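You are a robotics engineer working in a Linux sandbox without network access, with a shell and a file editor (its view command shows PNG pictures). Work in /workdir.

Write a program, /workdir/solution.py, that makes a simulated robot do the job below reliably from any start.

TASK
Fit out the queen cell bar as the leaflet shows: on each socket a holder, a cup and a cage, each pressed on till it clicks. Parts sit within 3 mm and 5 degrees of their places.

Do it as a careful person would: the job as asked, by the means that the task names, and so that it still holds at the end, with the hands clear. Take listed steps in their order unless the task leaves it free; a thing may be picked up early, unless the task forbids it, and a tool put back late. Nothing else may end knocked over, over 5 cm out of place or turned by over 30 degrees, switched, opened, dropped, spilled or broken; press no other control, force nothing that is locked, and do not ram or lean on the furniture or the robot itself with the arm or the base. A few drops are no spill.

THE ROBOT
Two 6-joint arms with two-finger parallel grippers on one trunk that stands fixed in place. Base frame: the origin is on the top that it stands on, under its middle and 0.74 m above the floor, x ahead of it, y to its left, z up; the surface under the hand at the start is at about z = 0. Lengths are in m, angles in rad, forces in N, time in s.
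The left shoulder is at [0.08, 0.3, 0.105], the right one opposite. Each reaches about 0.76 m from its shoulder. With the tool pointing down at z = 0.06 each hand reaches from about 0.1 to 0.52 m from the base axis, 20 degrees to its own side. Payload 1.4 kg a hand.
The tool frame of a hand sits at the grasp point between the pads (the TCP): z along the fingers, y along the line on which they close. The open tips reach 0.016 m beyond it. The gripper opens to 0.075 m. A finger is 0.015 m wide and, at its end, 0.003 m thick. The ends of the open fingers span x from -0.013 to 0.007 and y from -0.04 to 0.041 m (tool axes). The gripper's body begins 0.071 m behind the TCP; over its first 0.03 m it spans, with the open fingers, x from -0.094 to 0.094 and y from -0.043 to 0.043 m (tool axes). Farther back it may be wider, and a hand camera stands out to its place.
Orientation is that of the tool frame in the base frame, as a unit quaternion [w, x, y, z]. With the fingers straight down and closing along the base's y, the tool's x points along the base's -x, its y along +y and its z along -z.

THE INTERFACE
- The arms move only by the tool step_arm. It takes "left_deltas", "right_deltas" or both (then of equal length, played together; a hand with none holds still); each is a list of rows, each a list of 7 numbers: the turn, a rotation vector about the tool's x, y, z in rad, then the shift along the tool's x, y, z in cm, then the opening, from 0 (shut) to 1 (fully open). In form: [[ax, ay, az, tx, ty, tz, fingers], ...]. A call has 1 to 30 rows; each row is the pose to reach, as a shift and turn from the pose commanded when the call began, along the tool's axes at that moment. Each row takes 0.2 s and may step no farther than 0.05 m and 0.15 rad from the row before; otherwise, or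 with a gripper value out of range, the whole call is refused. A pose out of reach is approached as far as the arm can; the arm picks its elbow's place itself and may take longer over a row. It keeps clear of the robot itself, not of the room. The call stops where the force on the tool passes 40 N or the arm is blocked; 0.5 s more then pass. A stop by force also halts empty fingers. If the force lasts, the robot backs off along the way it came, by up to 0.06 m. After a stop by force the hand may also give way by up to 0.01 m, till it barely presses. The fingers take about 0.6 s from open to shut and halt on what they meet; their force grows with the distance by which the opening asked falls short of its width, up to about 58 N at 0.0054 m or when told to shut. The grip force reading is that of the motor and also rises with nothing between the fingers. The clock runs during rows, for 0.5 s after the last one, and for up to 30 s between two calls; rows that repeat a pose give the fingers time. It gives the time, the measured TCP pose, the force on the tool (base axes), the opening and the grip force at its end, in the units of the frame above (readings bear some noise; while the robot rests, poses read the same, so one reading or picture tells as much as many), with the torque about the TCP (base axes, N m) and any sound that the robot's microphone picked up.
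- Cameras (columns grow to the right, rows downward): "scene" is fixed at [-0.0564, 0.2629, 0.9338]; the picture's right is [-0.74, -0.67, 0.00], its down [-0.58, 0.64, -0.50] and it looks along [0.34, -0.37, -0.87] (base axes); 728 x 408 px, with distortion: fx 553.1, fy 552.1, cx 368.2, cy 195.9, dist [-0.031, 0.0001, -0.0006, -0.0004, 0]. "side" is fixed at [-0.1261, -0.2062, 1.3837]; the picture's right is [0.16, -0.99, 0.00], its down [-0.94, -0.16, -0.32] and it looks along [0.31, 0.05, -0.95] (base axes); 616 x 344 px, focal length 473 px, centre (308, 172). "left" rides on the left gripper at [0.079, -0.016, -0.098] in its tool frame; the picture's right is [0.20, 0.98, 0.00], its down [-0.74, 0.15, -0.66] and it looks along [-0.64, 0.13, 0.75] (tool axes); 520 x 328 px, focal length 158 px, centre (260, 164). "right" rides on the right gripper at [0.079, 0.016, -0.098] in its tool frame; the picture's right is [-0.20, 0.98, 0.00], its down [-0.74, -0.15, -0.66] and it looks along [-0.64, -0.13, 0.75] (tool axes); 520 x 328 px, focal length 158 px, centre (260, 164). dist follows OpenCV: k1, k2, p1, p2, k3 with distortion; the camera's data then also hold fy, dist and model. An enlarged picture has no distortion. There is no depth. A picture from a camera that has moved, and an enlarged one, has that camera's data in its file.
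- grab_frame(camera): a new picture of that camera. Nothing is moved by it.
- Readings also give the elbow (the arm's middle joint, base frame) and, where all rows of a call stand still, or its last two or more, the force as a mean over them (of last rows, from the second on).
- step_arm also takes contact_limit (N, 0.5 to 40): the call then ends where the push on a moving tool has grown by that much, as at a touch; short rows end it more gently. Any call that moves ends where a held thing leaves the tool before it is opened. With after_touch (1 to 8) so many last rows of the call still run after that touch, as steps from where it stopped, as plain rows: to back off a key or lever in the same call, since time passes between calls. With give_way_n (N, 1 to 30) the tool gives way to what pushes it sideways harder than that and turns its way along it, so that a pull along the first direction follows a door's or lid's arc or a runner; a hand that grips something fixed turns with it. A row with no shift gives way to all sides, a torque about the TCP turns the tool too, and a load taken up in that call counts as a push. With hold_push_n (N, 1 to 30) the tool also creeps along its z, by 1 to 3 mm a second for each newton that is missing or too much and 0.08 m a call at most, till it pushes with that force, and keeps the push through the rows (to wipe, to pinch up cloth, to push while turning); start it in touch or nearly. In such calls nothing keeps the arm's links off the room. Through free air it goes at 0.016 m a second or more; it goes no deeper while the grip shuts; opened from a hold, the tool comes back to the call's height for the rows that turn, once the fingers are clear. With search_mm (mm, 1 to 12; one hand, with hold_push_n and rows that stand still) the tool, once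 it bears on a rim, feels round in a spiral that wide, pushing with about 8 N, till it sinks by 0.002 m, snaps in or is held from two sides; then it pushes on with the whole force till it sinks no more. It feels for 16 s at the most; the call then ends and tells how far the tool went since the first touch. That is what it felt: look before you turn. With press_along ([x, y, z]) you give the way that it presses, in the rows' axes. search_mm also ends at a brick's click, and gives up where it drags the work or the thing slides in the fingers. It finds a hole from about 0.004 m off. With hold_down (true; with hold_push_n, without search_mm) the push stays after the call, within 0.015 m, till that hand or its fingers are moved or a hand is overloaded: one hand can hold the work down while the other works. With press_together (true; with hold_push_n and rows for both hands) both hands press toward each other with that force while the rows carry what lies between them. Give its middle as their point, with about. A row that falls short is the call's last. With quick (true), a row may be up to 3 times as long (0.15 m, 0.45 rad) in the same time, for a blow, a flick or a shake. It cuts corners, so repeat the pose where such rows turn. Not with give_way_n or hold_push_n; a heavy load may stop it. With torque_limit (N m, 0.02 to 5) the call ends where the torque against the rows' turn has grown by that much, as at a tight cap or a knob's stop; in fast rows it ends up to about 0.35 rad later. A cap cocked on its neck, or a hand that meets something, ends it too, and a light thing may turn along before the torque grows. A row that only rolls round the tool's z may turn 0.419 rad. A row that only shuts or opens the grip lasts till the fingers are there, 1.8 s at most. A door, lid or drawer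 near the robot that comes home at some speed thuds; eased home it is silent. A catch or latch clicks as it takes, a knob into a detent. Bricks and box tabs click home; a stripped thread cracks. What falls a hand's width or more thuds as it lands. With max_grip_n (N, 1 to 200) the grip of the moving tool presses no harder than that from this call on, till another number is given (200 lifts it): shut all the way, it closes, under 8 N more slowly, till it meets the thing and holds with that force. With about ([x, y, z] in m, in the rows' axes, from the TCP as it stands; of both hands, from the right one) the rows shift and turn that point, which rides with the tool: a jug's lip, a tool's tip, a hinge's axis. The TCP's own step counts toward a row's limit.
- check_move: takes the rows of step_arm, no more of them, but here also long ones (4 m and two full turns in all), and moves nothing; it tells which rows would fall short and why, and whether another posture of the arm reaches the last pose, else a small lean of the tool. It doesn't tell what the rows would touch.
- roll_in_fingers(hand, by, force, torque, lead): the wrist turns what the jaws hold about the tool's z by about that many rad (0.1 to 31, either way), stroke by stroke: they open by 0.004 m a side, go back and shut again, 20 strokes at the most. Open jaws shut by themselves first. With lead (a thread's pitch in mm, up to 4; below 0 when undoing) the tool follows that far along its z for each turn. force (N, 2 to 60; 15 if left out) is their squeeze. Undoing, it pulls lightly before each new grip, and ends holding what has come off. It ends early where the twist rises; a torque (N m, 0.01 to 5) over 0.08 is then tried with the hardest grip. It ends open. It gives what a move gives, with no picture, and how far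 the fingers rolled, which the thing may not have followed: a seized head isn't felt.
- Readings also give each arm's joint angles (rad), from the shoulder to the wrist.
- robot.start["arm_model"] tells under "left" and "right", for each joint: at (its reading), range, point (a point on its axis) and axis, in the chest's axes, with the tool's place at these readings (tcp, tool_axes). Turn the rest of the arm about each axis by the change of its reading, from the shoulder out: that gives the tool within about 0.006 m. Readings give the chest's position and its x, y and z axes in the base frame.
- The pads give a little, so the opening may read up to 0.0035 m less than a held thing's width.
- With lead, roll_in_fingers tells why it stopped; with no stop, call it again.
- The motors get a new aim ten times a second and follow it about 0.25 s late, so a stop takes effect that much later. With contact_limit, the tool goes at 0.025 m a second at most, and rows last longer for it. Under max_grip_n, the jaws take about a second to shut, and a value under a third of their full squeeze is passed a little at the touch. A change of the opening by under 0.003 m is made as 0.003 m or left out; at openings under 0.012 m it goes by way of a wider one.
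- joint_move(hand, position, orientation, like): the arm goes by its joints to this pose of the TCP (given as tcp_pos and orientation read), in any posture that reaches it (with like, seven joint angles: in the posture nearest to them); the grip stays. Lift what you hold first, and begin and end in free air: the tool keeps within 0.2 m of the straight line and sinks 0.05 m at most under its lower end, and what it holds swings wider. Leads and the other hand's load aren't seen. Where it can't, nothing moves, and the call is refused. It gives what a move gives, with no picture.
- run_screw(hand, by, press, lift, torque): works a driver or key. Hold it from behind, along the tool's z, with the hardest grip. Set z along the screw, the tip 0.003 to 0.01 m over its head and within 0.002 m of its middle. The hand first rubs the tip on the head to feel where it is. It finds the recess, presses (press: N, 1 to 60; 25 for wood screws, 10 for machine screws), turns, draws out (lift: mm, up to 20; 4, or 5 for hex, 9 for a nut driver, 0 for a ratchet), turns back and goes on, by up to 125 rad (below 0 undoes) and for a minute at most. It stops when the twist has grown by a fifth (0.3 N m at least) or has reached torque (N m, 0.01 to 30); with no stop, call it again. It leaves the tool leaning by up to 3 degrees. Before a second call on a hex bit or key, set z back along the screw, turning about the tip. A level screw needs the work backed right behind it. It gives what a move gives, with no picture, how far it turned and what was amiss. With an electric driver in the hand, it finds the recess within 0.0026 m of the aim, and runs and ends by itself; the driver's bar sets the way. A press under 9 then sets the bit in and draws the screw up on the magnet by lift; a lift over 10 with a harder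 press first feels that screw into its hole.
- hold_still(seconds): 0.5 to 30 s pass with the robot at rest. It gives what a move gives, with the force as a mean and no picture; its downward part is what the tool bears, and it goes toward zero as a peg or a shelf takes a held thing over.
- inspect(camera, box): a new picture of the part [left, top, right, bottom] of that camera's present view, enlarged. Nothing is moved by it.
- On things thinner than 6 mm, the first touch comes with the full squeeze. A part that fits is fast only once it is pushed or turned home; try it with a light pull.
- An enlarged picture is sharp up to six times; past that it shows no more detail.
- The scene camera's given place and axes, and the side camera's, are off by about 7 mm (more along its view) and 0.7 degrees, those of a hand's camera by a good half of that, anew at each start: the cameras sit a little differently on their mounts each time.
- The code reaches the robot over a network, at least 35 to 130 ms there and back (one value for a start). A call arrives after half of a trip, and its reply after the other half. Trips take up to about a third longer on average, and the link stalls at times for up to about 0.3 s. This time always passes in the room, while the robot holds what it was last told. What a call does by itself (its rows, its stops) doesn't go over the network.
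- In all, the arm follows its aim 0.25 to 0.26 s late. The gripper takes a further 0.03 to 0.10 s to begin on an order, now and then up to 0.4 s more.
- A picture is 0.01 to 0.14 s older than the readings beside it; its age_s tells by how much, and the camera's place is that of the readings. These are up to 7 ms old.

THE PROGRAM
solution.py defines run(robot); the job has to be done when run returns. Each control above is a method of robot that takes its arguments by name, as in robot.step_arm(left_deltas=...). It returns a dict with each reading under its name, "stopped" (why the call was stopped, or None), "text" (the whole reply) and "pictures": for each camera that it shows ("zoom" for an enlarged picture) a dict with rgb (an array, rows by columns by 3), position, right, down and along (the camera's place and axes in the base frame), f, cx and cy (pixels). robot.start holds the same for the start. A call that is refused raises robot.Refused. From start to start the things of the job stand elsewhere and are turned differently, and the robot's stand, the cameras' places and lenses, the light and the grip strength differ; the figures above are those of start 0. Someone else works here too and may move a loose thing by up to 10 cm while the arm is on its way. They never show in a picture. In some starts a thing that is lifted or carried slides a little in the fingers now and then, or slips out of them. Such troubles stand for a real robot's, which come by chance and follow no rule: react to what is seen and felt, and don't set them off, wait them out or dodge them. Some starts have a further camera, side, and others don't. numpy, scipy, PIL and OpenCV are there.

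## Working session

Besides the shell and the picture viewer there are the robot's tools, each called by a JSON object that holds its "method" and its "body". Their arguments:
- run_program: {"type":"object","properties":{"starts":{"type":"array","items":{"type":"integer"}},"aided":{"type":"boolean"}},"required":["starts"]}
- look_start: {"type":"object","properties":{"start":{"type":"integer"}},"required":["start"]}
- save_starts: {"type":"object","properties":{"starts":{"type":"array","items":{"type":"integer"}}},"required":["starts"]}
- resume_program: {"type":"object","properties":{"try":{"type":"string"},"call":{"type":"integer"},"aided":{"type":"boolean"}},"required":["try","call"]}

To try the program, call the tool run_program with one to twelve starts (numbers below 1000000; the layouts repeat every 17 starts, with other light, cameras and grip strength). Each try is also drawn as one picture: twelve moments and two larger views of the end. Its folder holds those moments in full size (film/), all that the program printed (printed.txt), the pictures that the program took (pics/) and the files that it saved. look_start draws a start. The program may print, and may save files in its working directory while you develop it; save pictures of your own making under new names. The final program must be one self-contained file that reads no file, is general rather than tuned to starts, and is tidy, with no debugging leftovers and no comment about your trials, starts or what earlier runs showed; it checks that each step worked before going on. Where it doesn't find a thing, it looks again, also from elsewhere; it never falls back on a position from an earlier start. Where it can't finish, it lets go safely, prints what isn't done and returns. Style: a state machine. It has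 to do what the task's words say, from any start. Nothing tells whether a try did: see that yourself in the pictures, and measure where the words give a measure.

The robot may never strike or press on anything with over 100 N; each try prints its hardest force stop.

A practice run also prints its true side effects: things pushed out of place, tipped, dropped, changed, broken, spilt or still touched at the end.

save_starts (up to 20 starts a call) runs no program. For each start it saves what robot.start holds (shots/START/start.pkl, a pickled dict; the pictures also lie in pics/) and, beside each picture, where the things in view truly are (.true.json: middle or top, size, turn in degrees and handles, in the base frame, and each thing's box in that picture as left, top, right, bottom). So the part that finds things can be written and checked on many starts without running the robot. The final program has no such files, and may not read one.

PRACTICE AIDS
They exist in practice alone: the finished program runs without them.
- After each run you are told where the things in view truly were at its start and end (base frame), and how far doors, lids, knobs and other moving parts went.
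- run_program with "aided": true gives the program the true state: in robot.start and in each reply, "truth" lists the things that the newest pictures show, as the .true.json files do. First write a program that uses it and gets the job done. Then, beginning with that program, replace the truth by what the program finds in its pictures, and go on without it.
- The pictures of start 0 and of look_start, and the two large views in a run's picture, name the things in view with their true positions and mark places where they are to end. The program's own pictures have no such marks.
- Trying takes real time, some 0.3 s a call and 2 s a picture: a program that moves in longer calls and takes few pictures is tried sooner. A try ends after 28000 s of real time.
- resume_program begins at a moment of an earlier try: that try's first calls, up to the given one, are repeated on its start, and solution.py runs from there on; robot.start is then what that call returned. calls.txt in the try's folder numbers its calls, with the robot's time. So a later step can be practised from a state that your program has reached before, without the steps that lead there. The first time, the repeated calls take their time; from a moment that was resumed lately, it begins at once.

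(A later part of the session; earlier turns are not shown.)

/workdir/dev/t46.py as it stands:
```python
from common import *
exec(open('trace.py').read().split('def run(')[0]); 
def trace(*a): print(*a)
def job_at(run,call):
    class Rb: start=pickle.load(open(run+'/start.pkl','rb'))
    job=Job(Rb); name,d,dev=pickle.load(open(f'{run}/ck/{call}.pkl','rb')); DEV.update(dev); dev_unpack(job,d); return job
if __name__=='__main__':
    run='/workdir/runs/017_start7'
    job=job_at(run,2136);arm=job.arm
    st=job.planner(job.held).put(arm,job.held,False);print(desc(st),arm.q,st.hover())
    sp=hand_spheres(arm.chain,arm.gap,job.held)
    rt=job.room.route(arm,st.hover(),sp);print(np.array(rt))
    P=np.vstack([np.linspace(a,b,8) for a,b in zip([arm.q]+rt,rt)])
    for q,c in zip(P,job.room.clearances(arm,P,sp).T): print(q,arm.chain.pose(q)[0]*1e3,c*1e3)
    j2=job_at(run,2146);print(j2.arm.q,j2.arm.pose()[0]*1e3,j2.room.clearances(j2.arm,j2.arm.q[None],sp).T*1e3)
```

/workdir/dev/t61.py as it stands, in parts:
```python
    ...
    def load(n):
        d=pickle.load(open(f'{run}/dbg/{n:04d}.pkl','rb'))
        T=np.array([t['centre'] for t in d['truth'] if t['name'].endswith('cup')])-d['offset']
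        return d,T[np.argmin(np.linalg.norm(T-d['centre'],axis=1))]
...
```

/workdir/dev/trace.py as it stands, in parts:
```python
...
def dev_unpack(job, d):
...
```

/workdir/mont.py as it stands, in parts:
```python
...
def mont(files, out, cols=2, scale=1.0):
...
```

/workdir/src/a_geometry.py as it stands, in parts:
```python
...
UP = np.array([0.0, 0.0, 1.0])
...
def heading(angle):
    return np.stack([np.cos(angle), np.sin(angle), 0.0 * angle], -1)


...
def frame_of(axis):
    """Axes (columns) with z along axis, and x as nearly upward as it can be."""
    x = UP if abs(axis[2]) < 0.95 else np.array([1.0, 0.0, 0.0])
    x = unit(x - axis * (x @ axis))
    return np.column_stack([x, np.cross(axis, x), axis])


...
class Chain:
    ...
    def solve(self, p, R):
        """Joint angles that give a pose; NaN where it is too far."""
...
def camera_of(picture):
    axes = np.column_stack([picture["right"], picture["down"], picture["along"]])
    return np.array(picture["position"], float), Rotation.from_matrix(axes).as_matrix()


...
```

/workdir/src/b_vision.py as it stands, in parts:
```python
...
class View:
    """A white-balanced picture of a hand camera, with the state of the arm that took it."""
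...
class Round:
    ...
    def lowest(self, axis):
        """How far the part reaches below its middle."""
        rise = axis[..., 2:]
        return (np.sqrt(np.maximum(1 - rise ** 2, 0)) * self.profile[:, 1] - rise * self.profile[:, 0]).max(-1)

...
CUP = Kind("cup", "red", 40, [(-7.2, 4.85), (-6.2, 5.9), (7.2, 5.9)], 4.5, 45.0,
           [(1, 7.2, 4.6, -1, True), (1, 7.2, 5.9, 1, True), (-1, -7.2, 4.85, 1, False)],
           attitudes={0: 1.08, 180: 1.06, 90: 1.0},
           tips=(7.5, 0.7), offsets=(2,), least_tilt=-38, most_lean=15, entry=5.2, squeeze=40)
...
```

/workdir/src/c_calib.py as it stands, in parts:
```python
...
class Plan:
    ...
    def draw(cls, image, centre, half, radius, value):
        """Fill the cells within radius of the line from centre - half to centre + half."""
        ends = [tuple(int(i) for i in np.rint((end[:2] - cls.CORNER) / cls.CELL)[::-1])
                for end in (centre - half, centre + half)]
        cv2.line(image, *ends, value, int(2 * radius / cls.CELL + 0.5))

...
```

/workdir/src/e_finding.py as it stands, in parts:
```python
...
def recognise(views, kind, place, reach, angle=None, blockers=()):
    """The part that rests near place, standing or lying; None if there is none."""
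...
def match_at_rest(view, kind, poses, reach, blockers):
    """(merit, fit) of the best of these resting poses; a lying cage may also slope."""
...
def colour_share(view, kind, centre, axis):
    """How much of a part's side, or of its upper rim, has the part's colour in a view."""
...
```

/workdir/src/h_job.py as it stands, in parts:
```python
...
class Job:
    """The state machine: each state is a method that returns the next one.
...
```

View /workdir/v/a.png

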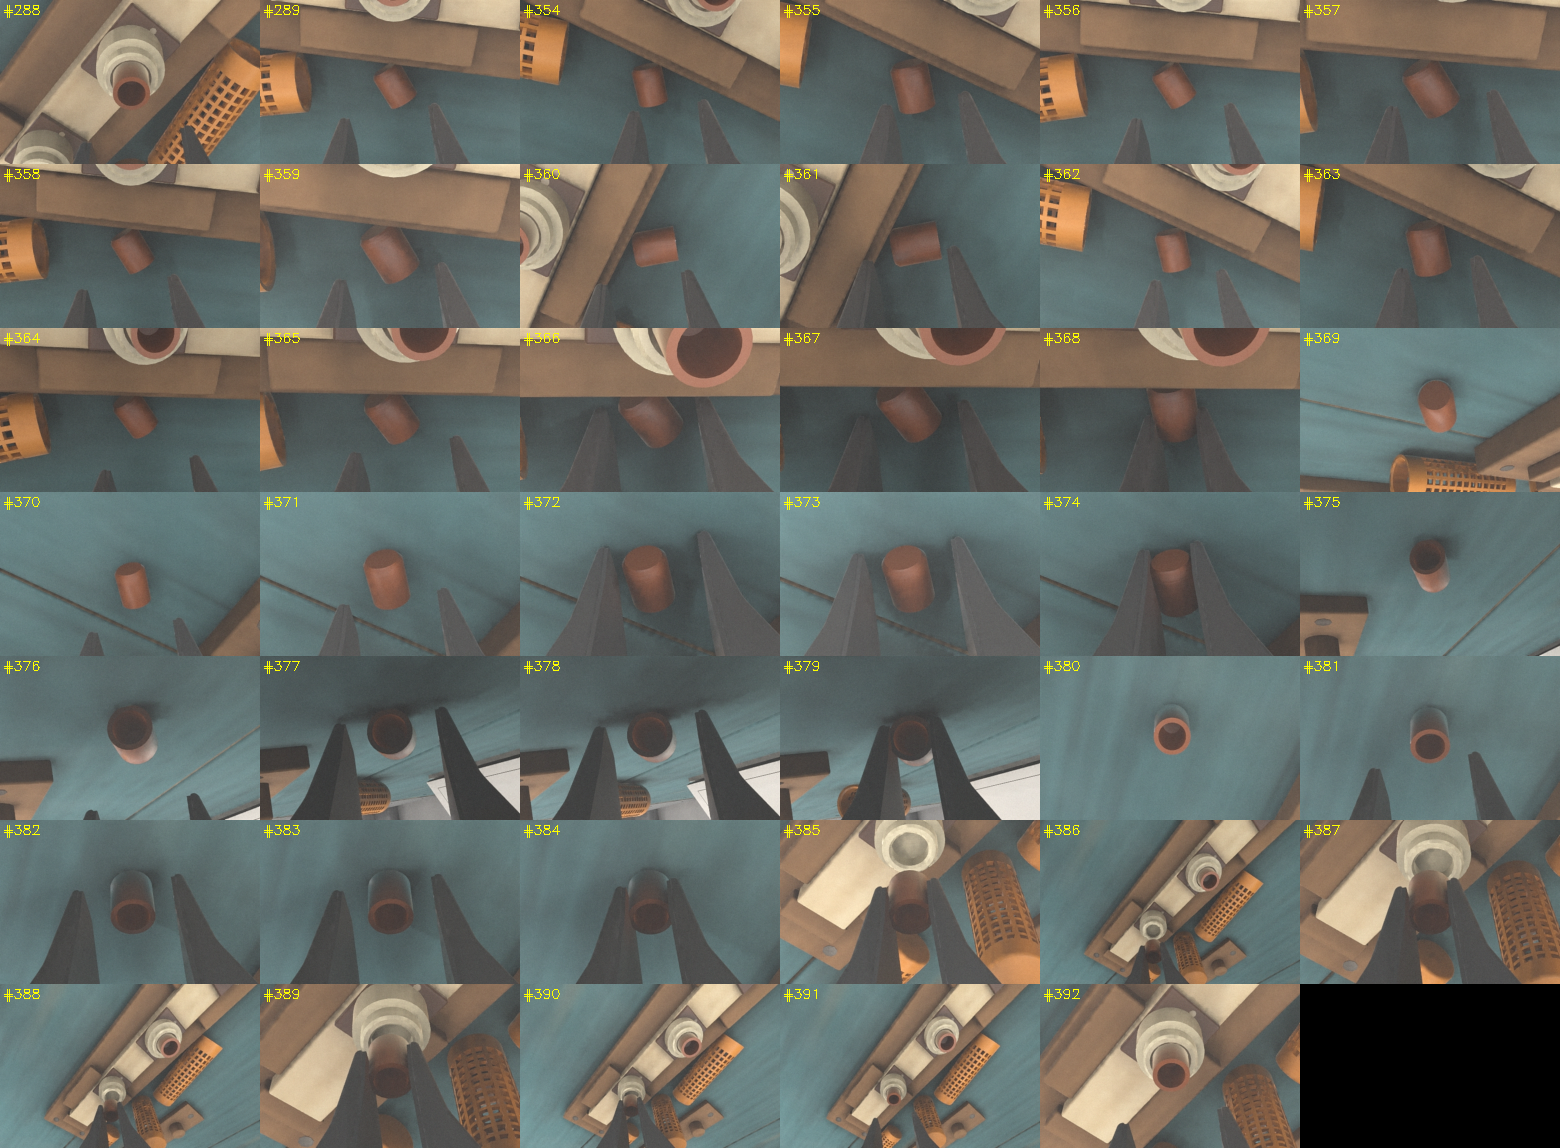

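```bash
cd /workdir/dev; cat > t77.py <<'E'
from t46 import *
def trace(*a): pass
class Rb: start=pickle.load(open('/workdir/shots/35/start.pkl','rb'))
job=Job(Rb);dev_unpack(job,pickle.load(open('/tmp/j35.pkl','rb')))
run='/workdir/runs/037_start35';arm=job.arms[0]
Z=sorted(glob.glob(run+'/pics/*_zoom.png'),key=lambda f:int(f.split('/')[-1].split('_')[0]))
def view(n,gap=.024):
    p={**json.load(open(Z[n][:-3]+'json')),'rgb':cv2.imread(Z[n])[:,:,::-1]}
    place,axes=camera_of(p);R=axes@arm.chain.given_mount[1].T
    return View(p,arm.white,arm.chain,arm.chain.solve(place-R@arm.chain.given_mount[0],R),0.,gap)
ims=[];c0=np.array([.284,-.1757,.006])
for n in [289]+list(range(354,368)):
    v=view(n);s=recognise([v],CUP,c0,.016)
    full=np.arange(0,np.pi,np.pi/12);M=[]
    for tilt,fav in CUP.attitudes:
        axes=np.sin(tilt)*heading(full if abs(np.cos(tilt))<.9 else np.zeros(1))+np.cos(tilt)*UP
        m,f=match_at_rest(v,CUP,[(c0*[1,1,0]+UP*CUP.lowest(a),frame_of(a)) for a in axes],.016,())
        M.append('%.2f/%.2f'%(m,f.support if f else 0))
    print(n,s and s.centre*1e3,s and s.axis,M,'share %.2f'%colour_share(v,CUP,f.centre,f.axis),'tcp',v.tcp*1e3,'x',v.tool[:,0],'y',v.tool[:,1])
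    ims.append(draw(v,[(CUP,f.centre,f.axes)],1,110))
mont(ims,'/workdir/v/a.png',5,1.4)
E
python3 t77.py; grep -h -B6 "grip False" ../runs/0{28,29,30}_start1/log.txt | cut -c1-190 | head -50
```

```text
289 [ 287.87 -174.29   -1.82] [-0.77 -0.63 -0.06] ['0.00/0.00', '1.16/0.45', '1.38/0.65'] share 0.95 tcp [ 291.62 -172.98   61.08] x [-0.91 -0.3   0.27] y [-0.32  0.95 -0.  ]
354 [ 288.28 -173.25   -3.02] [-0.78 -0.62 -0.07] ['0.00/0.00', '1.21/0.42', '1.37/0.60'] share 0.99 tcp [ 291.53 -171.61   62.05] x [-0.73 -0.63  0.27] y [-0.61  0.77  0.18]
355 None None ['0.00/0.00', '1.21/0.43', '1.25/0.50'] share 0.95 tcp [ 292.43 -173.05   45.8 ] x [-0.73 -0.63  0.27] y [-0.6   0.78  0.18]
356 [ 284.53 -175.65    8.56] [-0.79 -0.61  0.02] ['0.00/0.00', '1.30/0.50', '1.58/0.84'] share 0.98 tcp [ 295.15 -176.83   65.65] x [-0.89 -0.33  0.31] y [-0.29  0.94  0.16]
357 None None ['0.00/0.00', '1.24/0.49', '1.14/0.46'] share 0.89 tcp [ 295.46 -174.36   35.19] x [-0.9  -0.35  0.24] y [-0.31  0.93  0.19]
358 [ 288.1  -174.91   -1.36] [-0.77 -0.63 -0.06] ['0.00/0.00', '1.05/0.36', '1.29/0.57'] share 0.96 tcp [ 293.03 -173.43   63.66] x [-0.92 -0.3   0.26] y [-0.3   0.95  0.  ]
359 [ 285.45 -175.51    7.95] [-0.79 -0.61  0.02] ['0.00/0.00', '1.06/0.40', '1.36/0.72'] share 0.72 tcp [ 296.36 -172.95   32.75] x [-0.93 -0.32  0.19] y [-0.32  0.95  0.03]
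360 [ 285.72 -175.46    7.95] [0.79 0.62 0.  ] ['0.00/0.00', '0.97/0.25', '1.67/0.89'] share 0.92 tcp [ 288.2  -181.52   62.74] x [-0.59  0.76  0.26] y [ 0.79  0.62 -0.01]
361 [ 287.35 -174.77    7.89] [ 0.79  0.62 -0.  ] ['0.00/0.00', '0.96/0.33', '1.60/0.86'] share 0.80 tcp [ 289.93 -180.32   42.  ] x [-0.6   0.76  0.26] y [0.79 0.62 0.02]
362 [ 284.19 -175.01    8.79] [ 0.78  0.62 -0.02] ['0.00/0.00', '1.28/0.48', '1.61/0.82'] share 0.97 tcp [ 292.44 -171.65   62.3 ] x [-0.73 -0.63  0.27] y [-0.6   0.78  0.18]
363 [ 284.93 -175.5     7.65] [ 0.78  0.62 -0.01] ['0.00/0.00', '1.21/0.43', '1.37/0.62'] share 0.93 tcp [ 292.67 -172.39   43.35] x [-0.74 -0.63  0.25] y [-0.6   0.78  0.17]
364 [ 284.96 -175.04    8.7 ] [-0.79 -0.62  0.01] ['0.00/0.00', '1.13/0.45', '1.33/0.71'] share 0.84 tcp [ 291.92 -176.56   64.45] x [-0.95 -0.31  0.06] y [-0.29  0.94  0.16]
365 [ 284.89 -174.46    7.79] [-0.79 -0.62  0.01] ['0.00/0.00', '0.89/0.30', '1.24/0.66'] share 0.69 tcp [ 291.29 -174.98   44.67] x [-0.95 -0.31  0.05] y [-0.3   0.94  0.17]
366 [ 285.72 -174.58    7.35] [-0.79 -0.62  0.02] ['0.00/0.00', '0.77/0.28', '1.11/0.63'] share 0.42 tcp [ 291.88 -174.85   18.33] x [-0.95 -0.31  0.04] y [-0.3   0.94  0.17]
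367 [ 285.45 -174.77    7.46] [-0.78 -0.62  0.01] ['0.00/0.00', '0.80/0.35', '1.15/0.62'] share 0.59 tcp [ 295.4  -173.56   19.79] x [-0.95 -0.31  0.04] y [-0.3   0.94  0.17]
```

View /workdir/v/a.png

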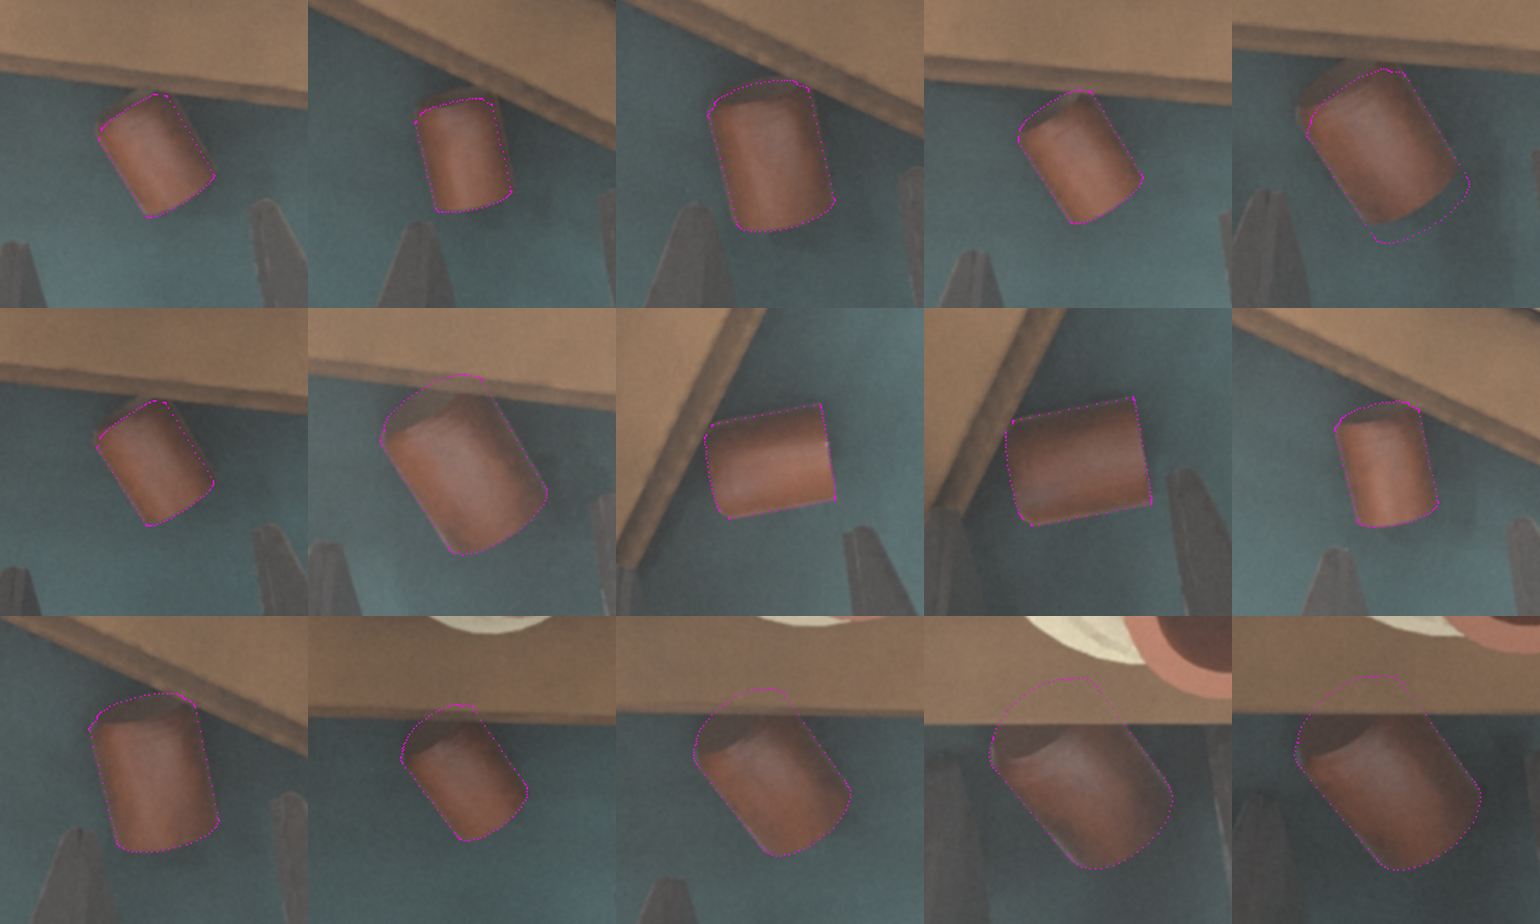

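```bash
cd /workdir; ls; wc -l src/*.py; diff <(python3 - <<'E'
print(open('final_v1.py').read(), end='')
E
) solution.py && echo same
```

```text
build.py
dev
exp
final_v1.py
mont.py
pics
runs
shots
solution.py
src
src_bak1
src_bak2
src_bak3
src_bak4
src_bak5
src_bak6
start0
truth.py
v
   222 src/a_geometry.py
   404 src/b_vision.py
   198 src/c_calib.py
   253 src/d_arm.py
   293 src/e_finding.py
   173 src/f_room.py
   267 src/g_planner.py
   506 src/h_job.py
  2316 total
same
```

```bash
cd /workdir; cat src/h_job.py
```

```text
# ---------------------------------------------------------------- the job

# Where a hand looks from: degrees inward, radius, height, tilt, lean and roll.
LOOKOUTS = np.array([(0, 0.22, 0.16, 0, 0, 0), (0, 0.31, 0.13, -0.05, -0.3, 0.4), (30, 0.32, 0.13, 0, 0.25, -0.5),
                     (55, 0.33, 0.14, 0, -0.2, 0.3), (65, 0.19, 0.13, -0.15, 0, -0.4), (30, 0.2, 0.12, 0.35, 0, 0.6),
                     (30, 0.22, 0.1, -0.1, 0.35, 0), (-35, 0.3, 0.15, 0, 0, -0.3), (-60, 0.19, 0.13, -0.2, 0, 0.3)])


class Job:
    """The state machine: each state is a method that returns the next one.

    survey -> choose -> approach -> grasp -> carry -> set_down -> choose ...
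                                                   -> align -> press -> release -> choose ...
    A part that is missing leads to search, a press without a click to withdraw or regrip,
    a move that is cut short to recover.
    """

    MOST_VISITS = {"survey": 3, "search": 12, "choose": 400, "grasp": 80, "carry": 200, "press": 70, "recover": 25}

    def __init__(self, robot):
        self.arms = [Arm(robot, side) for side in ("right", "left")]
        self.arms[0].other, self.arms[1].other = self.arms[::-1]
        self.room, self.arm = Room(self.arms), self.arms[0]
        self.bar = self.free = None
        self.part = None           # the loose part that is to be taken
        self.seen = None           # that part, as the hand's camera last saw it
        self.held = None           # the part in the fingers, in the tool's frame
        self.gripped = None        # that part and a view of it, from when the fingers shut on it
        self.retake = False        # whether it is to be set down and taken anew
        self.stance = None         # the pose that the tool is heading for
        self.site = None           # the socket's place, as the hand's camera last saw it
        self.shunned = []          # postures in which something has failed
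        self.searched = False      # whether the table was searched since a part last went missing
        self.surprises = 0         # how many approaches in a row found the part otherwise than expected
        self.regrips = 0           # how often the held part was gripped anew on its socket
        self.visits = Counter()

    def work(self):
        state = self.survey
        while state:
            name = state.__name__
            self.visits[name] += 1
            if self.visits[name] > self.MOST_VISITS.get(name, np.inf):
                state = self.finish
            dev_state(self, state)  # DEV
            try:
                state = state()
            except (Interrupted, ValueError, cv2.error) as trouble:      # a move or a fit broke down
                print(f"The step '{name}' was cut short: {trouble}")
                trace("  EXC", traceback.format_exc()[-700:])  # DEV
                state = None if state == self.finish else self.recover
        for kind, needed in zip(KINDS, range(1, 4)):
            lacking = np.flatnonzero(self.room.filled < needed) + 1
            if len(lacking):
                print(f"Not done: no {kind.name} on sockets {lacking.tolist()}.")

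    # ------------------------------------------------------------ helpers

    def planner(self, part):
        return Planner(self.room, part.kind, self.shunned, part.tries)

    def shun(self, barred=False):
        self.shunned.append((self.stance.arm, self.stance.hover(), barred))

    def stance_is_clear(self):
        """Ask the robot whether the stance keeps off its body; one that doesn't is barred."""
        clear = self.stance.is_clear(0.001)
        if not clear:
            trace("  barred")  # DEV
            self.shun(barred=True)
        return clear

    def travel(self, goal):
        """Take the arm that is out to a posture; False if there is no clear way."""
        route = self.room.route(self.arm, goal, hand_spheres(self.arm.chain, self.arm.gap, self.held))
        if route:
            self.arm.go(*route)
        return bool(route)

    def park(self):
        if not self.travel(self.arm.home):
            self.arm.rise(0.06)
            return self.travel(self.arm.home)
        return True

    def bring_out(self, arm):
        """Make this the arm that is out; the other one waits at home."""
        if arm is not self.arm and self.park():
            self.arm = arm
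        return arm is self.arm

    def follow(self, reach, ground=None):
        """Measure the part that is to be taken anew; the table's height is known if it was touched."""
        seen, kind = self.seen, self.seen.kind
        view = self.arm.close_view(seen.ends, kind.radius + reach + 0.002)
        _, centre, axes = best_match(view, kind, [(seen.centre, frame_of(seen.axis))], [reach, reach, 0.002])
        slope = 0.004 if is_standing(seen.axis) or kind is CUP else 0.03
        expected = seen.centre if ground is None else np.r_[seen.centre[:2], ground + kind.lowest(seen.axis)]
        fit = Fit([view], kind, centre, axes, belief([0.01, 0.01, 0.002 if ground is None else 0.0003],
                                                     [slope, slope, 0.1]), expected=expected)
        dev_fit(self, "follow", view, fit)  # DEV
        self.seen = seen.at(fit.centre, fit.axis)
        return fit.support > 0.45

    def shut_on(self, part):
        """Shut the fingers, gently at first, on a part that is between them; False if they don't meet it."""
        held = part.in_tool(*self.arm.pose()).between_pads()
        for squeeze in (6, part.kind.squeeze):
            self.arm.fingers(0.0, squeeze)
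            if abs(self.arm.gap + 0.0008 - held.width) > 0.002:
                return False
        self.held = held
        self.gripped, self.retake = (self.view_held(), self.held), False
        dev_pic(self, "gripped", self.gripped[0], part.kind, *dev_pose(self))  # DEV
        return True

    def still_held(self):
        """Whether the fingers are on the part; one that they have lost is looked for."""
        if self.held and self.arm.gap < 0.7 * self.held.width:
            trace("  LOST", self.arm.gap)  # DEV
            print(f"A {self.held.kind.name} slipped out of the fingers.")
            self.held, self.searched = None, False
        return bool(self.held)

    def view_held(self):
        return self.arm.close_view(self.held.in_room(*self.arm.pose()).ends, self.held.kind.radius + 0.008)

    def watch_held(self):
        """See how the held part has shifted in the fingers; one that has shifted much is to be taken anew."""
        (before, first), view = self.gripped, self.view_held()
        held = slid_part(before, view, first)
        held = swung_cage(view, held) if held and held.kind is CAGE else held
        if held is None or np.linalg.norm(held.centre - first.centre) > (0.008 if first.kind is CAGE else 0.002):
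            self.retake = True
        self.held = held or self.held
        dev_held(self, view)  # DEV
        return view

    def measure_site(self, reach, views=()):
        """See where the socket is; False if the bar doesn't show there."""
        place, axes, shape = self.site, self.room.bar_axes, Bar(self.stance.socket)
        view = self.arm.close_view(place + np.outer([-0.075, 0.075], axes[:, 0]), 0.02)
        shift = place - self.room.sockets[self.stance.socket]
        blockers = [part.at(part.centre + shift, UP) for part in self.room.fitted()]
        blockers += [self.held.in_room(view.tcp, view.tool)] if self.held else []
        _, centre, _ = best_match(view, shape, [(place, axes)], reach, blockers)
        fit = Fit([view, *views], shape, centre, axes, belief(0.006, 0.015), blockers)
        dev_fit(self, "site", view, fit, blockers)  # DEV
        if fit.support > 0.6:
            self.site = fit.centre
        return fit.support > 0.6

    def seat(self, kind):
        """Where the foot of a part is when it is home on the socket."""
        return self.site + UP * (kind.seat - kind.length / 2 - Bar.TOP)

    def off_seat(self):
        """From the seat to the held part's foot."""
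        return self.arm.locate(self.held.ends[0]) - self.seat(self.held.kind)

    def let_go(self, gap, rise):
        self.held = None
        self.arm.relax()
        self.arm.fingers(gap)
        self.arm.rise(rise)

    # ------------------------------------------------------------ states

    def survey(self):
        """Look the table over with both hands, calibrate them on what they see, and chart the room."""
        views, chains = [], [arm.chain for arm in self.arms]
        for arm in self.arms:
            arm.go(arm.home)
            fingers = []
            for gap in (Arm.FULL_GAP, 0.025):
                arm.fingers(gap)
                fingers.append(arm.view_of(arm.picture(190, 110, 140)))
            arm.fingers(0.0)
            wide = []
            for lookout in LOOKOUTS[:None if arm.side == "right" else -2]:
                arm.go(arm.posture(*lookout + (self.visits["survey"] > 1) * RANDOM.normal(0, [5, 0, 0, 0.1, 0.1, 0.2])))
                wide.append(arm.wide_view())
            arm.go(arm.home)
            arm.white[:] = white_of([view.pixels for view in wide])
            if not find_mount(arm.chain, fingers):
                return self.survey
            trace("mount", arm.side, arm.chain.mount_shift * 1e3)  # DEV
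            views += wide
        dev_save("survey", self, views)  # DEV
        rough_calibration(chains, views)
        mosaic = Mosaic(views)
        bar = mosaic.bar()
        if bar is None:
            return self.survey
        self.room.loose = mosaic.parts(KINDS, bar)
        fine_calibration(chains, mosaic, bar, self.room.loose)
        mosaic = Mosaic(views)
        self.bar, self.free = mosaic.bar() or bar, mosaic.free
        self.room.chart(self.free, self.bar)
        dev_survey(self)  # DEV
        return self.choose

    def search(self):
        """Look the table over again, from new places that are clear."""
        views = []
        for arm in sorted(self.arms, key=lambda arm: arm is not self.arm):
            if not self.bring_out(arm):
                continue
            arm.fingers(0.0)
            for lookout in LOOKOUTS:
                varied = lookout + RANDOM.normal(0, [9, 0.025, 0.015, 0.12, 0.12, 0.35], (30, 6))
                goals = np.array([arm.posture(*row) for row in varied])
                goals = goals[arm.chain.slack(goals) > 0.05]
                goals = goals[self.room.clearances(arm, goals, hand_spheres(arm.chain, 0.0)).min(0) > 0.03]
                if len(goals) and self.travel(goals[0]):
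                    views.append(arm.wide_view())
        dev_save("search", self, views)  # DEV
        if views:
            mosaic = Mosaic(views)
            found = mosaic.parts(KINDS[self.room.filled.min():], self.bar, self.room.fitted())
            for part in self.room.loose:
                same = [new for new in found
                        if new.kind is part.kind and np.linalg.norm(new.centre - part.centre) < 0.015]
                if same:
                    same[0].tries = part.tries
                elif mosaic.free[Plan.cell(part.centre)] < 0.5:
                    found.append(part)
            self.room.loose, self.free = found, np.maximum(self.free, mosaic.free)
            self.room.chart(self.free, self.bar)
        self.searched = True
        dev_survey(self)  # DEV
        return self.choose

    def choose(self):
        """Pick the next part: first all holders, then all cups, then all cages."""
        stage, self.site = self.room.filled.min(), None
        if stage == len(KINDS):
            return self.finish
        known = Counter(part.kind for part in self.room.loose)
        if not self.searched and any(known[kind] < (self.room.filled <= k).sum() for k, kind in enumerate(KINDS)):
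            return self.search
        parts = [part for part in self.room.loose if part.kind is KINDS[stage]]
        begun = [[part] for part in parts if part.tries.any()]
        for group in begun + [[part for part in parts if not part.tries.any()]]:
            choice = group and self.planner(group[0]).pick(group, self.arm)
            if choice:
                break
        else:
            return self.search
        self.part, self.stance = choice
        dev_plan(self, self.part)  # DEV
        if self.stance.arm is self.arm:
            return self.approach if self.stance_is_clear() else self.choose
        if not self.bring_out(self.stance.arm):
            trace("  no route")  # DEV
            self.shun()
        return self.choose

    def approach(self):
        """Go over the part, and see that it lies as it did."""
        part, kind = self.part, self.part.kind
        self.arm.fingers(self.stance.gap)
        if not self.travel(self.stance.hover()):
            trace("  no route")  # DEV
            self.shun()
            return self.choose
        view = self.arm.close_view(part.ends, kind.radius + 0.02)
        seen = recognise([view], kind, part.centre, 0.016)
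        dev_seen(self, view, part, seen)  # DEV
        if seen is None:
            print(f"No {kind.name} shows where one was expected.")
            self.room.loose.remove(part)
            self.searched = False
            self.shun()
            return self.choose
        evidence = seen.evidence + min(part.evidence, 0.5) * seen.axis @ part.axis
        part.evidence, axis = abs(evidence), seen.axis * (1 if evidence >= 0 else -1)
        if np.hypot(*(seen.centre - part.centre)[:2]) > 0.009 or angle_between(axis, part.axis) > 0.25:
            part.centre, part.axis = np.r_[seen.centre[:2], kind.lowest(axis)], axis
            self.surprises += 1
            if self.surprises > 1:
                self.shun()
            return self.choose
        self.surprises = 0
        self.seen = part.at(seen.centre, UP * np.sign(axis[2]) if is_standing(axis) else axis)
        return self.grasp

    def grasp(self):
        """Go down on the part by sight, shut the fingers on it and lift it."""
        arm, part, kind, stance = self.arm, self.part, self.part.kind, self.stance
        grip = part.in_tool(stance.p, stance.R).centre
        standing = is_standing(part.axis)

        def over_part(height):
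            R = stance.R if standing else turn_onto(part.axis, self.seen.axis) @ stance.R
            return grip, self.seen.centre + UP * height, R

        arm.place(*over_part(stance.rise - 0.023), 0.0015, 0.002, rounds=4)
        found, ground = self.follow(0.004), None
        if found and kind is CUP and not standing:
            spheres = hand_spheres(arm.chain, arm.gap)
            lowest = spheres[np.argmin(spheres[:, :3] @ stance.R[2] - spheres[:, 3])]
            arm.sink(*over_part(0.005), 0.0015, 0.0015)
            if arm.touch(lowest[:3], 0.01):
                ground = arm.locate(lowest[:3])[2] - lowest[3]
                found = ground < self.seen.centre[2] - kind.radius + 0.003 and self.follow(0.003, ground)
        elif found:
            arm.sink(*over_part(0.0), 0.001, 0.001)
            found = self.follow(0.003)
        if found:
            arm.sink(*over_part(0.0), 0.001, 0.001)
            arm.relax()
            found = self.follow(0.002, ground)
        tips = min(arm.locate(np.array([x, 0.0, 0.0165]))[2] for x in (0.007, -0.005))
        found = found and (standing or tips < self.seen.centre[2] - 0.0025) and self.shut_on(self.seen)
        trace("  grip", found, arm.gap, "want", grip * 1e3, "seen", self.seen.in_tool(*arm.pose()).centre * 1e3)  # DEV
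        if not found:
            print(f"A grip on a {kind.name} didn't succeed.")
            self.let_go(stance.gap, stance.rise)
            self.shun()
            return self.choose
        self.regrips = 0
        self.room.loose.remove(part)
        arm.rise(stance.rise)
        return self.carry if self.still_held() else self.choose

    def carry(self):
        """Take the held part over a socket, or over the spot where it is to be set down."""
        self.site = None
        stance = self.planner(self.held).put(self.arm, self.held, may_insert=not self.retake)
        if stance.cost == np.inf:
            return self.finish
        self.stance = stance
        dev_plan(self, self.held)  # DEV
        if not self.stance_is_clear():
            return self.carry
        if not self.travel(stance.hover()):
            trace("  no route")  # DEV
            self.shun()
            return self.carry
        if not self.still_held():
            return self.choose
        return self.set_down if stance.socket is None else self.align

    def set_down(self):
        """Put the held part on the table, to take it anew."""
        arm, stance, kind = self.arm, self.stance, self.held.kind
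        part = self.held.in_room(stance.p, stance.R)
        low = self.held.centre - stance.R[2] * kind.lowest(part.axis)
        spot = stance.p + stance.R @ low
        arm.place(low, spot + UP * 0.024, stance.R, 0.003, 0.003)
        arm.place(low, spot + UP * 0.007, stance.R, 0.003, 0.0015)
        arm.touch(low, 0.016)
        part = self.held.in_room(*arm.pose())
        part.axis = UP * np.sign(part.axis[2]) if is_standing(part.axis) else unit(part.axis * [1, 1, 0])
        part.centre[2] = kind.lowest(part.axis)
        if self.retake:
            print(f"A {kind.name} that shifted in the fingers or wouldn't go on is set down, to be taken anew.")
        part.moves += 1
        if part.moves > 3:
            self.shun()
        self.room.loose.append(part)
        self.let_go(stance.gap, stance.rise)
        return self.choose

    def align(self):
        """Bring the held part's foot just over its seat, by sight of both."""
        arm, kind = self.arm, self.held.kind
        self.site, arm.clicks = self.room.sockets[self.stance.socket], 0
        self.watch_held()
        if self.retake or not self.measure_site(0.012):
            self.shun()
            return self.carry
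        low = kind.entry + 0.003
        for height in (low + 0.009, low, low, low, low, low):
            R = turn_onto(self.stance.R @ self.held.axis, UP) @ self.stance.R
            arm.place(self.held.ends[0], self.seat(kind) + UP * height, R, 0.0005 if height == low else 0.001,
                      0.0012, 0.015, rounds=5)
            if not self.still_held():
                return self.choose
            self.measure_site(0.003, [self.watch_held()])
            dev_miss(self, "align", self.off_seat())  # DEV
            if self.retake or height == low and np.hypot(*self.off_seat()[:2]) < 0.0006:
                break
        if self.retake or np.hypot(*self.off_seat()[:2]) > 0.0015:
            self.shun()
            return self.withdraw
        return self.press

    def press(self):
        """Press the held part down, harder and harder, till it clicks."""
        arm, held, kind, socket = self.arm, self.held, self.held.kind, self.stance.socket
        foot, line, R = held.ends[0], self.seat(kind), arm.pose()[1]
        arm.touch(foot, self.off_seat()[2] + 0.001)
        dev_look(self, "touched")  # DEV
        for force in range(10, 26 if kind is CAGE and not held.tries[socket] else 31, 5):
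            arm.push(foot, line, R, force)
            trace("  push", force, self.off_seat() * 1e3, arm.force, arm.clicks)  # DEV
            if force == 15 and not arm.clicks and self.off_seat()[2] > kind.entry - 0.002:
                dev_look(self, "on rim")  # DEV
                arm.feel_for_hole(12)
                line = arm.locate(foot)
                trace("  felt", self.off_seat() * 1e3, arm.force, arm.clicks)  # DEV
                if not arm.clicks and self.off_seat()[2] > kind.entry - 0.002:
                    break
            if arm.clicks:
                dev_look(self, "clicked")  # DEV
                return self.release
        dev_look(self, "no click")  # DEV
        if kind is CAGE and self.off_seat()[2] < 0.001:
            held.tries[socket] += 1       # it went all the way down, and this socket doesn't catch it
        else:
            self.retake = True
            self.shun()
        return self.withdraw

    def withdraw(self):
        """Lift the held part off the socket that didn't take it, watching that the bar stays down."""
        arm, site, foot = self.arm, self.site, self.held.ends[0]
        arm.relax()
        here, R = arm.locate(foot), arm.pose()[1]
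        for height in self.seat(self.held.kind)[2] + np.array([0.005, 0.009, 0.018]):
            if height > here[2]:
                arm.place(foot, np.r_[here[:2], height], R, 0.002, 0.001, 0.04, rounds=2)
                self.measure_site(0.006)
                lifted, self.site = self.site[2] - site[2], site
                trace("  lifted", lifted * 1e3, self.off_seat() * 1e3)  # DEV
                if lifted > 0.003:
                    arm.place(foot, here, R, 0.002, 0.001, 0.04)
                    return self.regrip
        arm.go(self.stance.hover())
        if not self.still_held():
            return self.choose
        self.watch_held()
        return self.carry

    def regrip(self):
        """Leave a part that is stuck half on where it is, and grip it anew, straight."""
        arm, kind, gap = self.arm, self.held.kind, self.stance.gap
        self.regrips += 1
        if self.regrips > 2:
            print(f"Not done: the {kind.name} on socket {self.stance.socket + 1} didn't click.")
            return self.release
        part = self.held.at(self.seat(kind) + UP * (kind.length / 2 + 0.0015), UP)
        grip = self.room.part_on(self.stance.socket, kind).in_tool(self.stance.p, self.stance.R)
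        arm.relax()
        arm.fingers(gap)
        arm.place(grip.centre, part.centre, self.stance.R, 0.0007, 0.001, 0.015, rounds=5)
        arm.relax()
        if self.shut_on(part):
            return self.press
        self.searched = False
        self.let_go(gap, headroom(self.held, self.stance.R))
        return self.choose

    def release(self):
        """Let go of the part that has clicked, and see that it sits on its socket."""
        kind, socket = self.held.kind, self.stance.socket
        self.room.filled[socket] += 1
        self.let_go(self.stance.gap, headroom(self.held, self.stance.R) - 0.007)
        self.measure_site(0.003)
        part = Part(kind, self.seat(kind) + UP * kind.length / 2, UP)
        view = self.arm.close_view(part.ends, kind.radius + 0.006)
        fit = Fit([view], kind, part.centre, frame_of(UP), belief(0.002, 0.03))
        dev_fit(self, "seated", view, fit)  # DEV
        dev_miss(self, "seated share %.2f" % colour_share(view, kind, part.centre, UP), fit.centre - part.centre, kind)  # DEV
        if fit.support < 0.5 and colour_share(view, kind, part.centre, UP) < 0.2:
            trace("  NOT SEATED")  # DEV
            print(f"The {kind.name} doesn't show on socket {socket + 1}.")
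            self.room.filled[socket] -= 1
            self.searched = False
        return self.choose

    def recover(self):
        """Take the push off after a move that was cut short, and get clear."""
        if self.bar is None:
            return self.survey
        self.arm.relax()
        was_held = self.held
        if self.stance and bool(was_held) == self.still_held():
            self.shun()
        if self.held and self.site is not None:
            return self.release if self.arm.clicks else self.withdraw
        if not self.held and self.stance:
            self.arm.fingers(max(self.stance.gap, self.arm.gap))
        self.arm.rise(0.025)
        return self.carry if self.held else self.choose

    def finish(self):
        """Put down what is still held, and take the hands clear."""
        if self.still_held():
            self.stance = self.planner(self.held).put(self.arm, self.held, may_insert=False)
            if self.stance.cost < np.inf and self.travel(self.stance.hover()):
                self.set_down()
            else:
                self.arm.touch(self.held.centre, 0.15)
                self.let_go(self.held.opening, headroom(self.held, self.arm.pose()[1]))
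        if self.bar is not None:
            self.park()
        return None


def run(robot):
    Job(robot).work()
```

```bash
cd /workdir; diff src_bak6/e_finding.py src/e_finding.py | head -80; echo ----; cat dev/t76.py; echo ----; cat dev/t77.py; echo ----; cat dev/replay.py
```

```text
68c68
<         colours, pale, weights = 0.0, 0.0, np.full((2,) + Plan.SHAPE, 1e-3, np.float32)
---
>         colours, pale, tops, weights = 0.0, 0.0, 0.0, np.full((3,) + Plan.SHAPE, 1e-3, np.float32)
74a75,76
>             layers, quality = from_above(view, ["cage"], CAGE.length)
>             tops, weights[2] = tops + quality * layers[0], weights[2] + quality
79c81,82
<         self.colours, self.pale = dict(zip(KINDS, colours / weights[0])), pale / weights[1]
---
>         self.colours = dict(zip(KINDS, colours / weights[0]))
>         self.pale, self.tops = pale / weights[1], tops / weights[2]      # of the bar, and of cages that stand
109d111
<         colour, found = self.colours[kind], []
111c113
<         scores = []
---
>         scores, found = [], []
112a115
>             colour = self.tops if kind is CAGE and not half else self.colours[kind]
117c120
<                           + 0.2 * mean_under(self.free, ring / ring.sum()))
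---
>                           + 0.2 * mean_under(self.free, ring / ring.sum()) - 0.3 * (colour is self.tops))
122a126
>             DEV_C.append(score[cell])  # DEV
134c138
<                 if part and part.distance_to(parts) > 0.3 * kind.radius and part.distance_to(blockers) > 0.8 * kind.radius:
---
>                 if part and min(part.distance_to(parts) / 0.3, part.distance_to(blockers) / 0.8) > kind.radius:
223c227,228
<         hollow = np.ptp(np.percentile([inner, inner - shading], [8, 92], axis=1), axis=0).min() / (0.04 if kind is CUP else 0.085)
---
>         unevenness = np.ptp(np.percentile([inner, inner - shading], [8, 92], axis=1), axis=0).min()
>         hollow = unevenness / (0.04 if kind is CUP else 0.085)
225,226c230,232
<     return float(end * ramp(size, 1.5, 12.0) * np.clip(np.log(max(hollow, 0.1)) * 1.5, -1, 1) * (1 if kind is CUP else -1))
< DEV_H, DEV_S = [0, 0], [0, 0, 0]  # DEV
---
>     open_end = end * ramp(size, 1.5, 12.0) * np.clip(np.log(max(hollow, 0.1)) * 1.5, -1, 1)
>     return float(open_end if kind is CUP else -open_end)
> DEV_H, DEV_S, DEV_C = [0, 0], [0, 0, 0], []  # DEV
238c244,245
<     fit = Fit([view], CAGE, centre, axes, at_pads.T @ belief([0.0003, 0.0005, 0.0003], [0.01, 0.03, 0.1], frame) @ at_pads)
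---
>     info = at_pads.T @ belief([0.0003, 0.0005, 0.0003], [0.01, 0.03, 0.1], frame) @ at_pads
>     fit = Fit([view], CAGE, centre, axes, info)
266c273,274
<             score, centre, axes = best_match(view, part.kind, [(part.centre, frame_of(part.axis))], [0.014, 0.014, 0.004])
---
>             pose = (part.centre, frame_of(part.axis))
>             score, centre, axes = best_match(view, part.kind, [pose], [0.014, 0.014, 0.004])
286d293
<     return adjustment
----
from t46 import *
def trace(*a): pass
class Rb: start=pickle.load(open('/workdir/shots/35/start.pkl','rb'))
job=Job(Rb);dev_unpack(job,pickle.load(open('/tmp/j35.pkl','rb')))
def mk(job,d): return View(dict(rgb=cv2.imdecode(d['pixels'],1),f=d['f'],cx=d['centre'][0]+.5,cy=d['centre'][1]+.5),d['white'],job.arms[d['side']=='left'].chain,d['q'],d['lag'],d['gap'])
ims=[]
for k,vs in enumerate(pickle.load(open('/tmp/v35.pkl','rb'))):
    m=Mosaic([mk(job,d) for d in vs]);DEV_C.clear()
    print(k,[(*np.rint(p[:2]*1e3).astype(int).tolist(),'LS'[a is None],round(float(s),2)) for (p,a),s in zip(m.candidates(CAGE),DEV_C)])
    job.room.filled=np.array([[0]*5,[2,2,2,2,1],[3,3,2,3,3],[3,3,2,3,3],[3,3,2,3,3],[3,3,2,3,3]][k])
    print('   ',[(np.rint(p.centre*1e3).tolist(),round(p.axis[2],1)) for p in m.parts([CAGE],job.bar,job.room.fitted() if k else ())])
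    ims.append(np.vstack([m.colours[CAGE][80:280,150:410],m.tops[80:280,150:410]]))
cv2.imwrite('/workdir/v/a.png',np.hstack(ims)*255)
----
from t46 import *
def trace(*a): pass
class Rb: start=pickle.load(open('/workdir/shots/35/start.pkl','rb'))
job=Job(Rb);dev_unpack(job,pickle.load(open('/tmp/j35.pkl','rb')))
run='/workdir/runs/037_start35';arm=job.arms[0]
Z=sorted(glob.glob(run+'/pics/*_zoom.png'),key=lambda f:int(f.split('/')[-1].split('_')[0]))
def view(n,gap=.024):
    p={**json.load(open(Z[n][:-3]+'json')),'rgb':cv2.imread(Z[n])[:,:,::-1]}
    place,axes=camera_of(p);R=axes@arm.chain.given_mount[1].T
    return View(p,arm.white,arm.chain,arm.chain.solve(place-R@arm.chain.given_mount[0],R),0.,gap)
ims=[];c0=np.array([.284,-.1757,.006])
for n in [289]+list(range(354,368)):
    v=view(n);s=recognise([v],CUP,c0,.016)
    full=np.arange(0,np.pi,np.pi/12);M=[]
    for tilt,fav in CUP.attitudes:
        axes=np.sin(tilt)*heading(full if abs(np.cos(tilt))<.9 else np.zeros(1))+np.cos(tilt)*UP
        m,f=match_at_rest(v,CUP,[(c0*[1,1,0]+UP*CUP.lowest(a),frame_of(a)) for a in axes],.016,())
        M.append('%.2f/%.2f'%(m,f.support if f else 0))
    print(n,s and s.centre*1e3,s and s.axis,M,'share %.2f'%colour_share(v,CUP,f.centre,f.axis),'tcp',v.tcp*1e3,'x',v.tool[:,0],'y',v.tool[:,1])
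    ims.append(draw(v,[(CUP,f.centre,f.axes)],1,110))
mont(ims,'/workdir/v/a.png',5,1.4)
----
# rebuild the views of a final-build run from its pictures
from t46 import *
import re
def trace(*a): pass
def load_run(run,s):
    class Rb: start=pickle.load(open(f'/workdir/shots/{s}/start.pkl','rb'))
    job=Job(Rb)
    C=[l.split() for l in open(run+'/calls.txt') if l[0].isdigit()]
    code=''.join({'joint_move':'j','hold_still':'h','step_arm':'s','inspect':'i','check_move':'c'}[c[3]] for c in C)
    Z=sorted(glob.glob(run+'/pics/*_zoom.png'),key=lambda f:int(f.split('/')[-1].split('_')[0]))
    def pic(n): return {**json.load(open(Z[n][:-3]+'json')),'rgb':cv2.imread(Z[n])[:,:,::-1]}
    def view(arm,p,gap):
        place,axes=camera_of(p);R=axes@arm.chain.given_mount[1].T
        return View(p,arm.white,arm.chain,arm.chain.solve(place-R@arm.chain.given_mount[0],R),0.,gap)
    def wide(arm,n):
        t=[pic(n+k) for k in range(4)]
        return view(arm,{**t[0],'rgb':np.vstack([np.hstack([t[0]['rgb'],t[1]['rgb']]),np.hstack([t[2]['rgb'],t[3]['rgb']])])},0.)
    n=0;views=[]
    for arm,cnt in zip(job.arms,(9,7)):
        f=[view(arm,pic(n),.075),view(arm,pic(n+1),.025)];n+=2
        W=[wide(arm,n+4*k) for k in range(cnt)];n+=4*cnt
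        arm.white[:]=white_of([v.pixels for v in W]);find_mount(arm.chain,f);views+=W
    chains=[a.chain for a in job.arms]
    rough_calibration(chains,views);m=Mosaic(views);bar=m.bar();job.room.loose=m.parts(KINDS,bar);fine_calibration(chains,m,bar,job.room.loose)
    m=Mosaic(views);job.bar=m.bar();job.room.chart(m.free,job.bar)
    groups=[]
    for g in re.finditer(r's(?:[jh]*iiii){4,}',code):
        first=code[:g.start()].count('i')
        if first<n: continue
        arm=job.arms[pic(first)['position'][1]>0]
        groups.append((first,arm,g.group(0).count('i')//4))
    searches=[[(arm,f+4*k) for f,arm,c in groups[i:i+2] for k in range(c)] for i in range(0,len(groups),2)]
    return job,views,searches,wide
if __name__=='__main__':
    job,views,searches,wide=load_run('/workdir/runs/037_start35',35)
    print(job.bar.centre)
    for p in job.room.loose: print(p.kind.name,p.centre*1e3,p.axis)
    pickle.dump([[dev_view(v) for v in views]]+[[dev_view(wide(*x)) for x in s] for s in searches],open('/tmp/v35.pkl','wb'))
    pickle.dump(dev_pack(type('J',(),dict(job.__dict__,free=Mosaic(views).free))),open('/tmp/j35.pkl','wb'))
    for s in [None]+searches:
        m=Mosaic([wide(*x) for x in s] if s else views)
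        print(s and s[0][1],[(np.rint(p[:2]*1e3),a is not None) for p,a in m.candidates(CAGE)])
```

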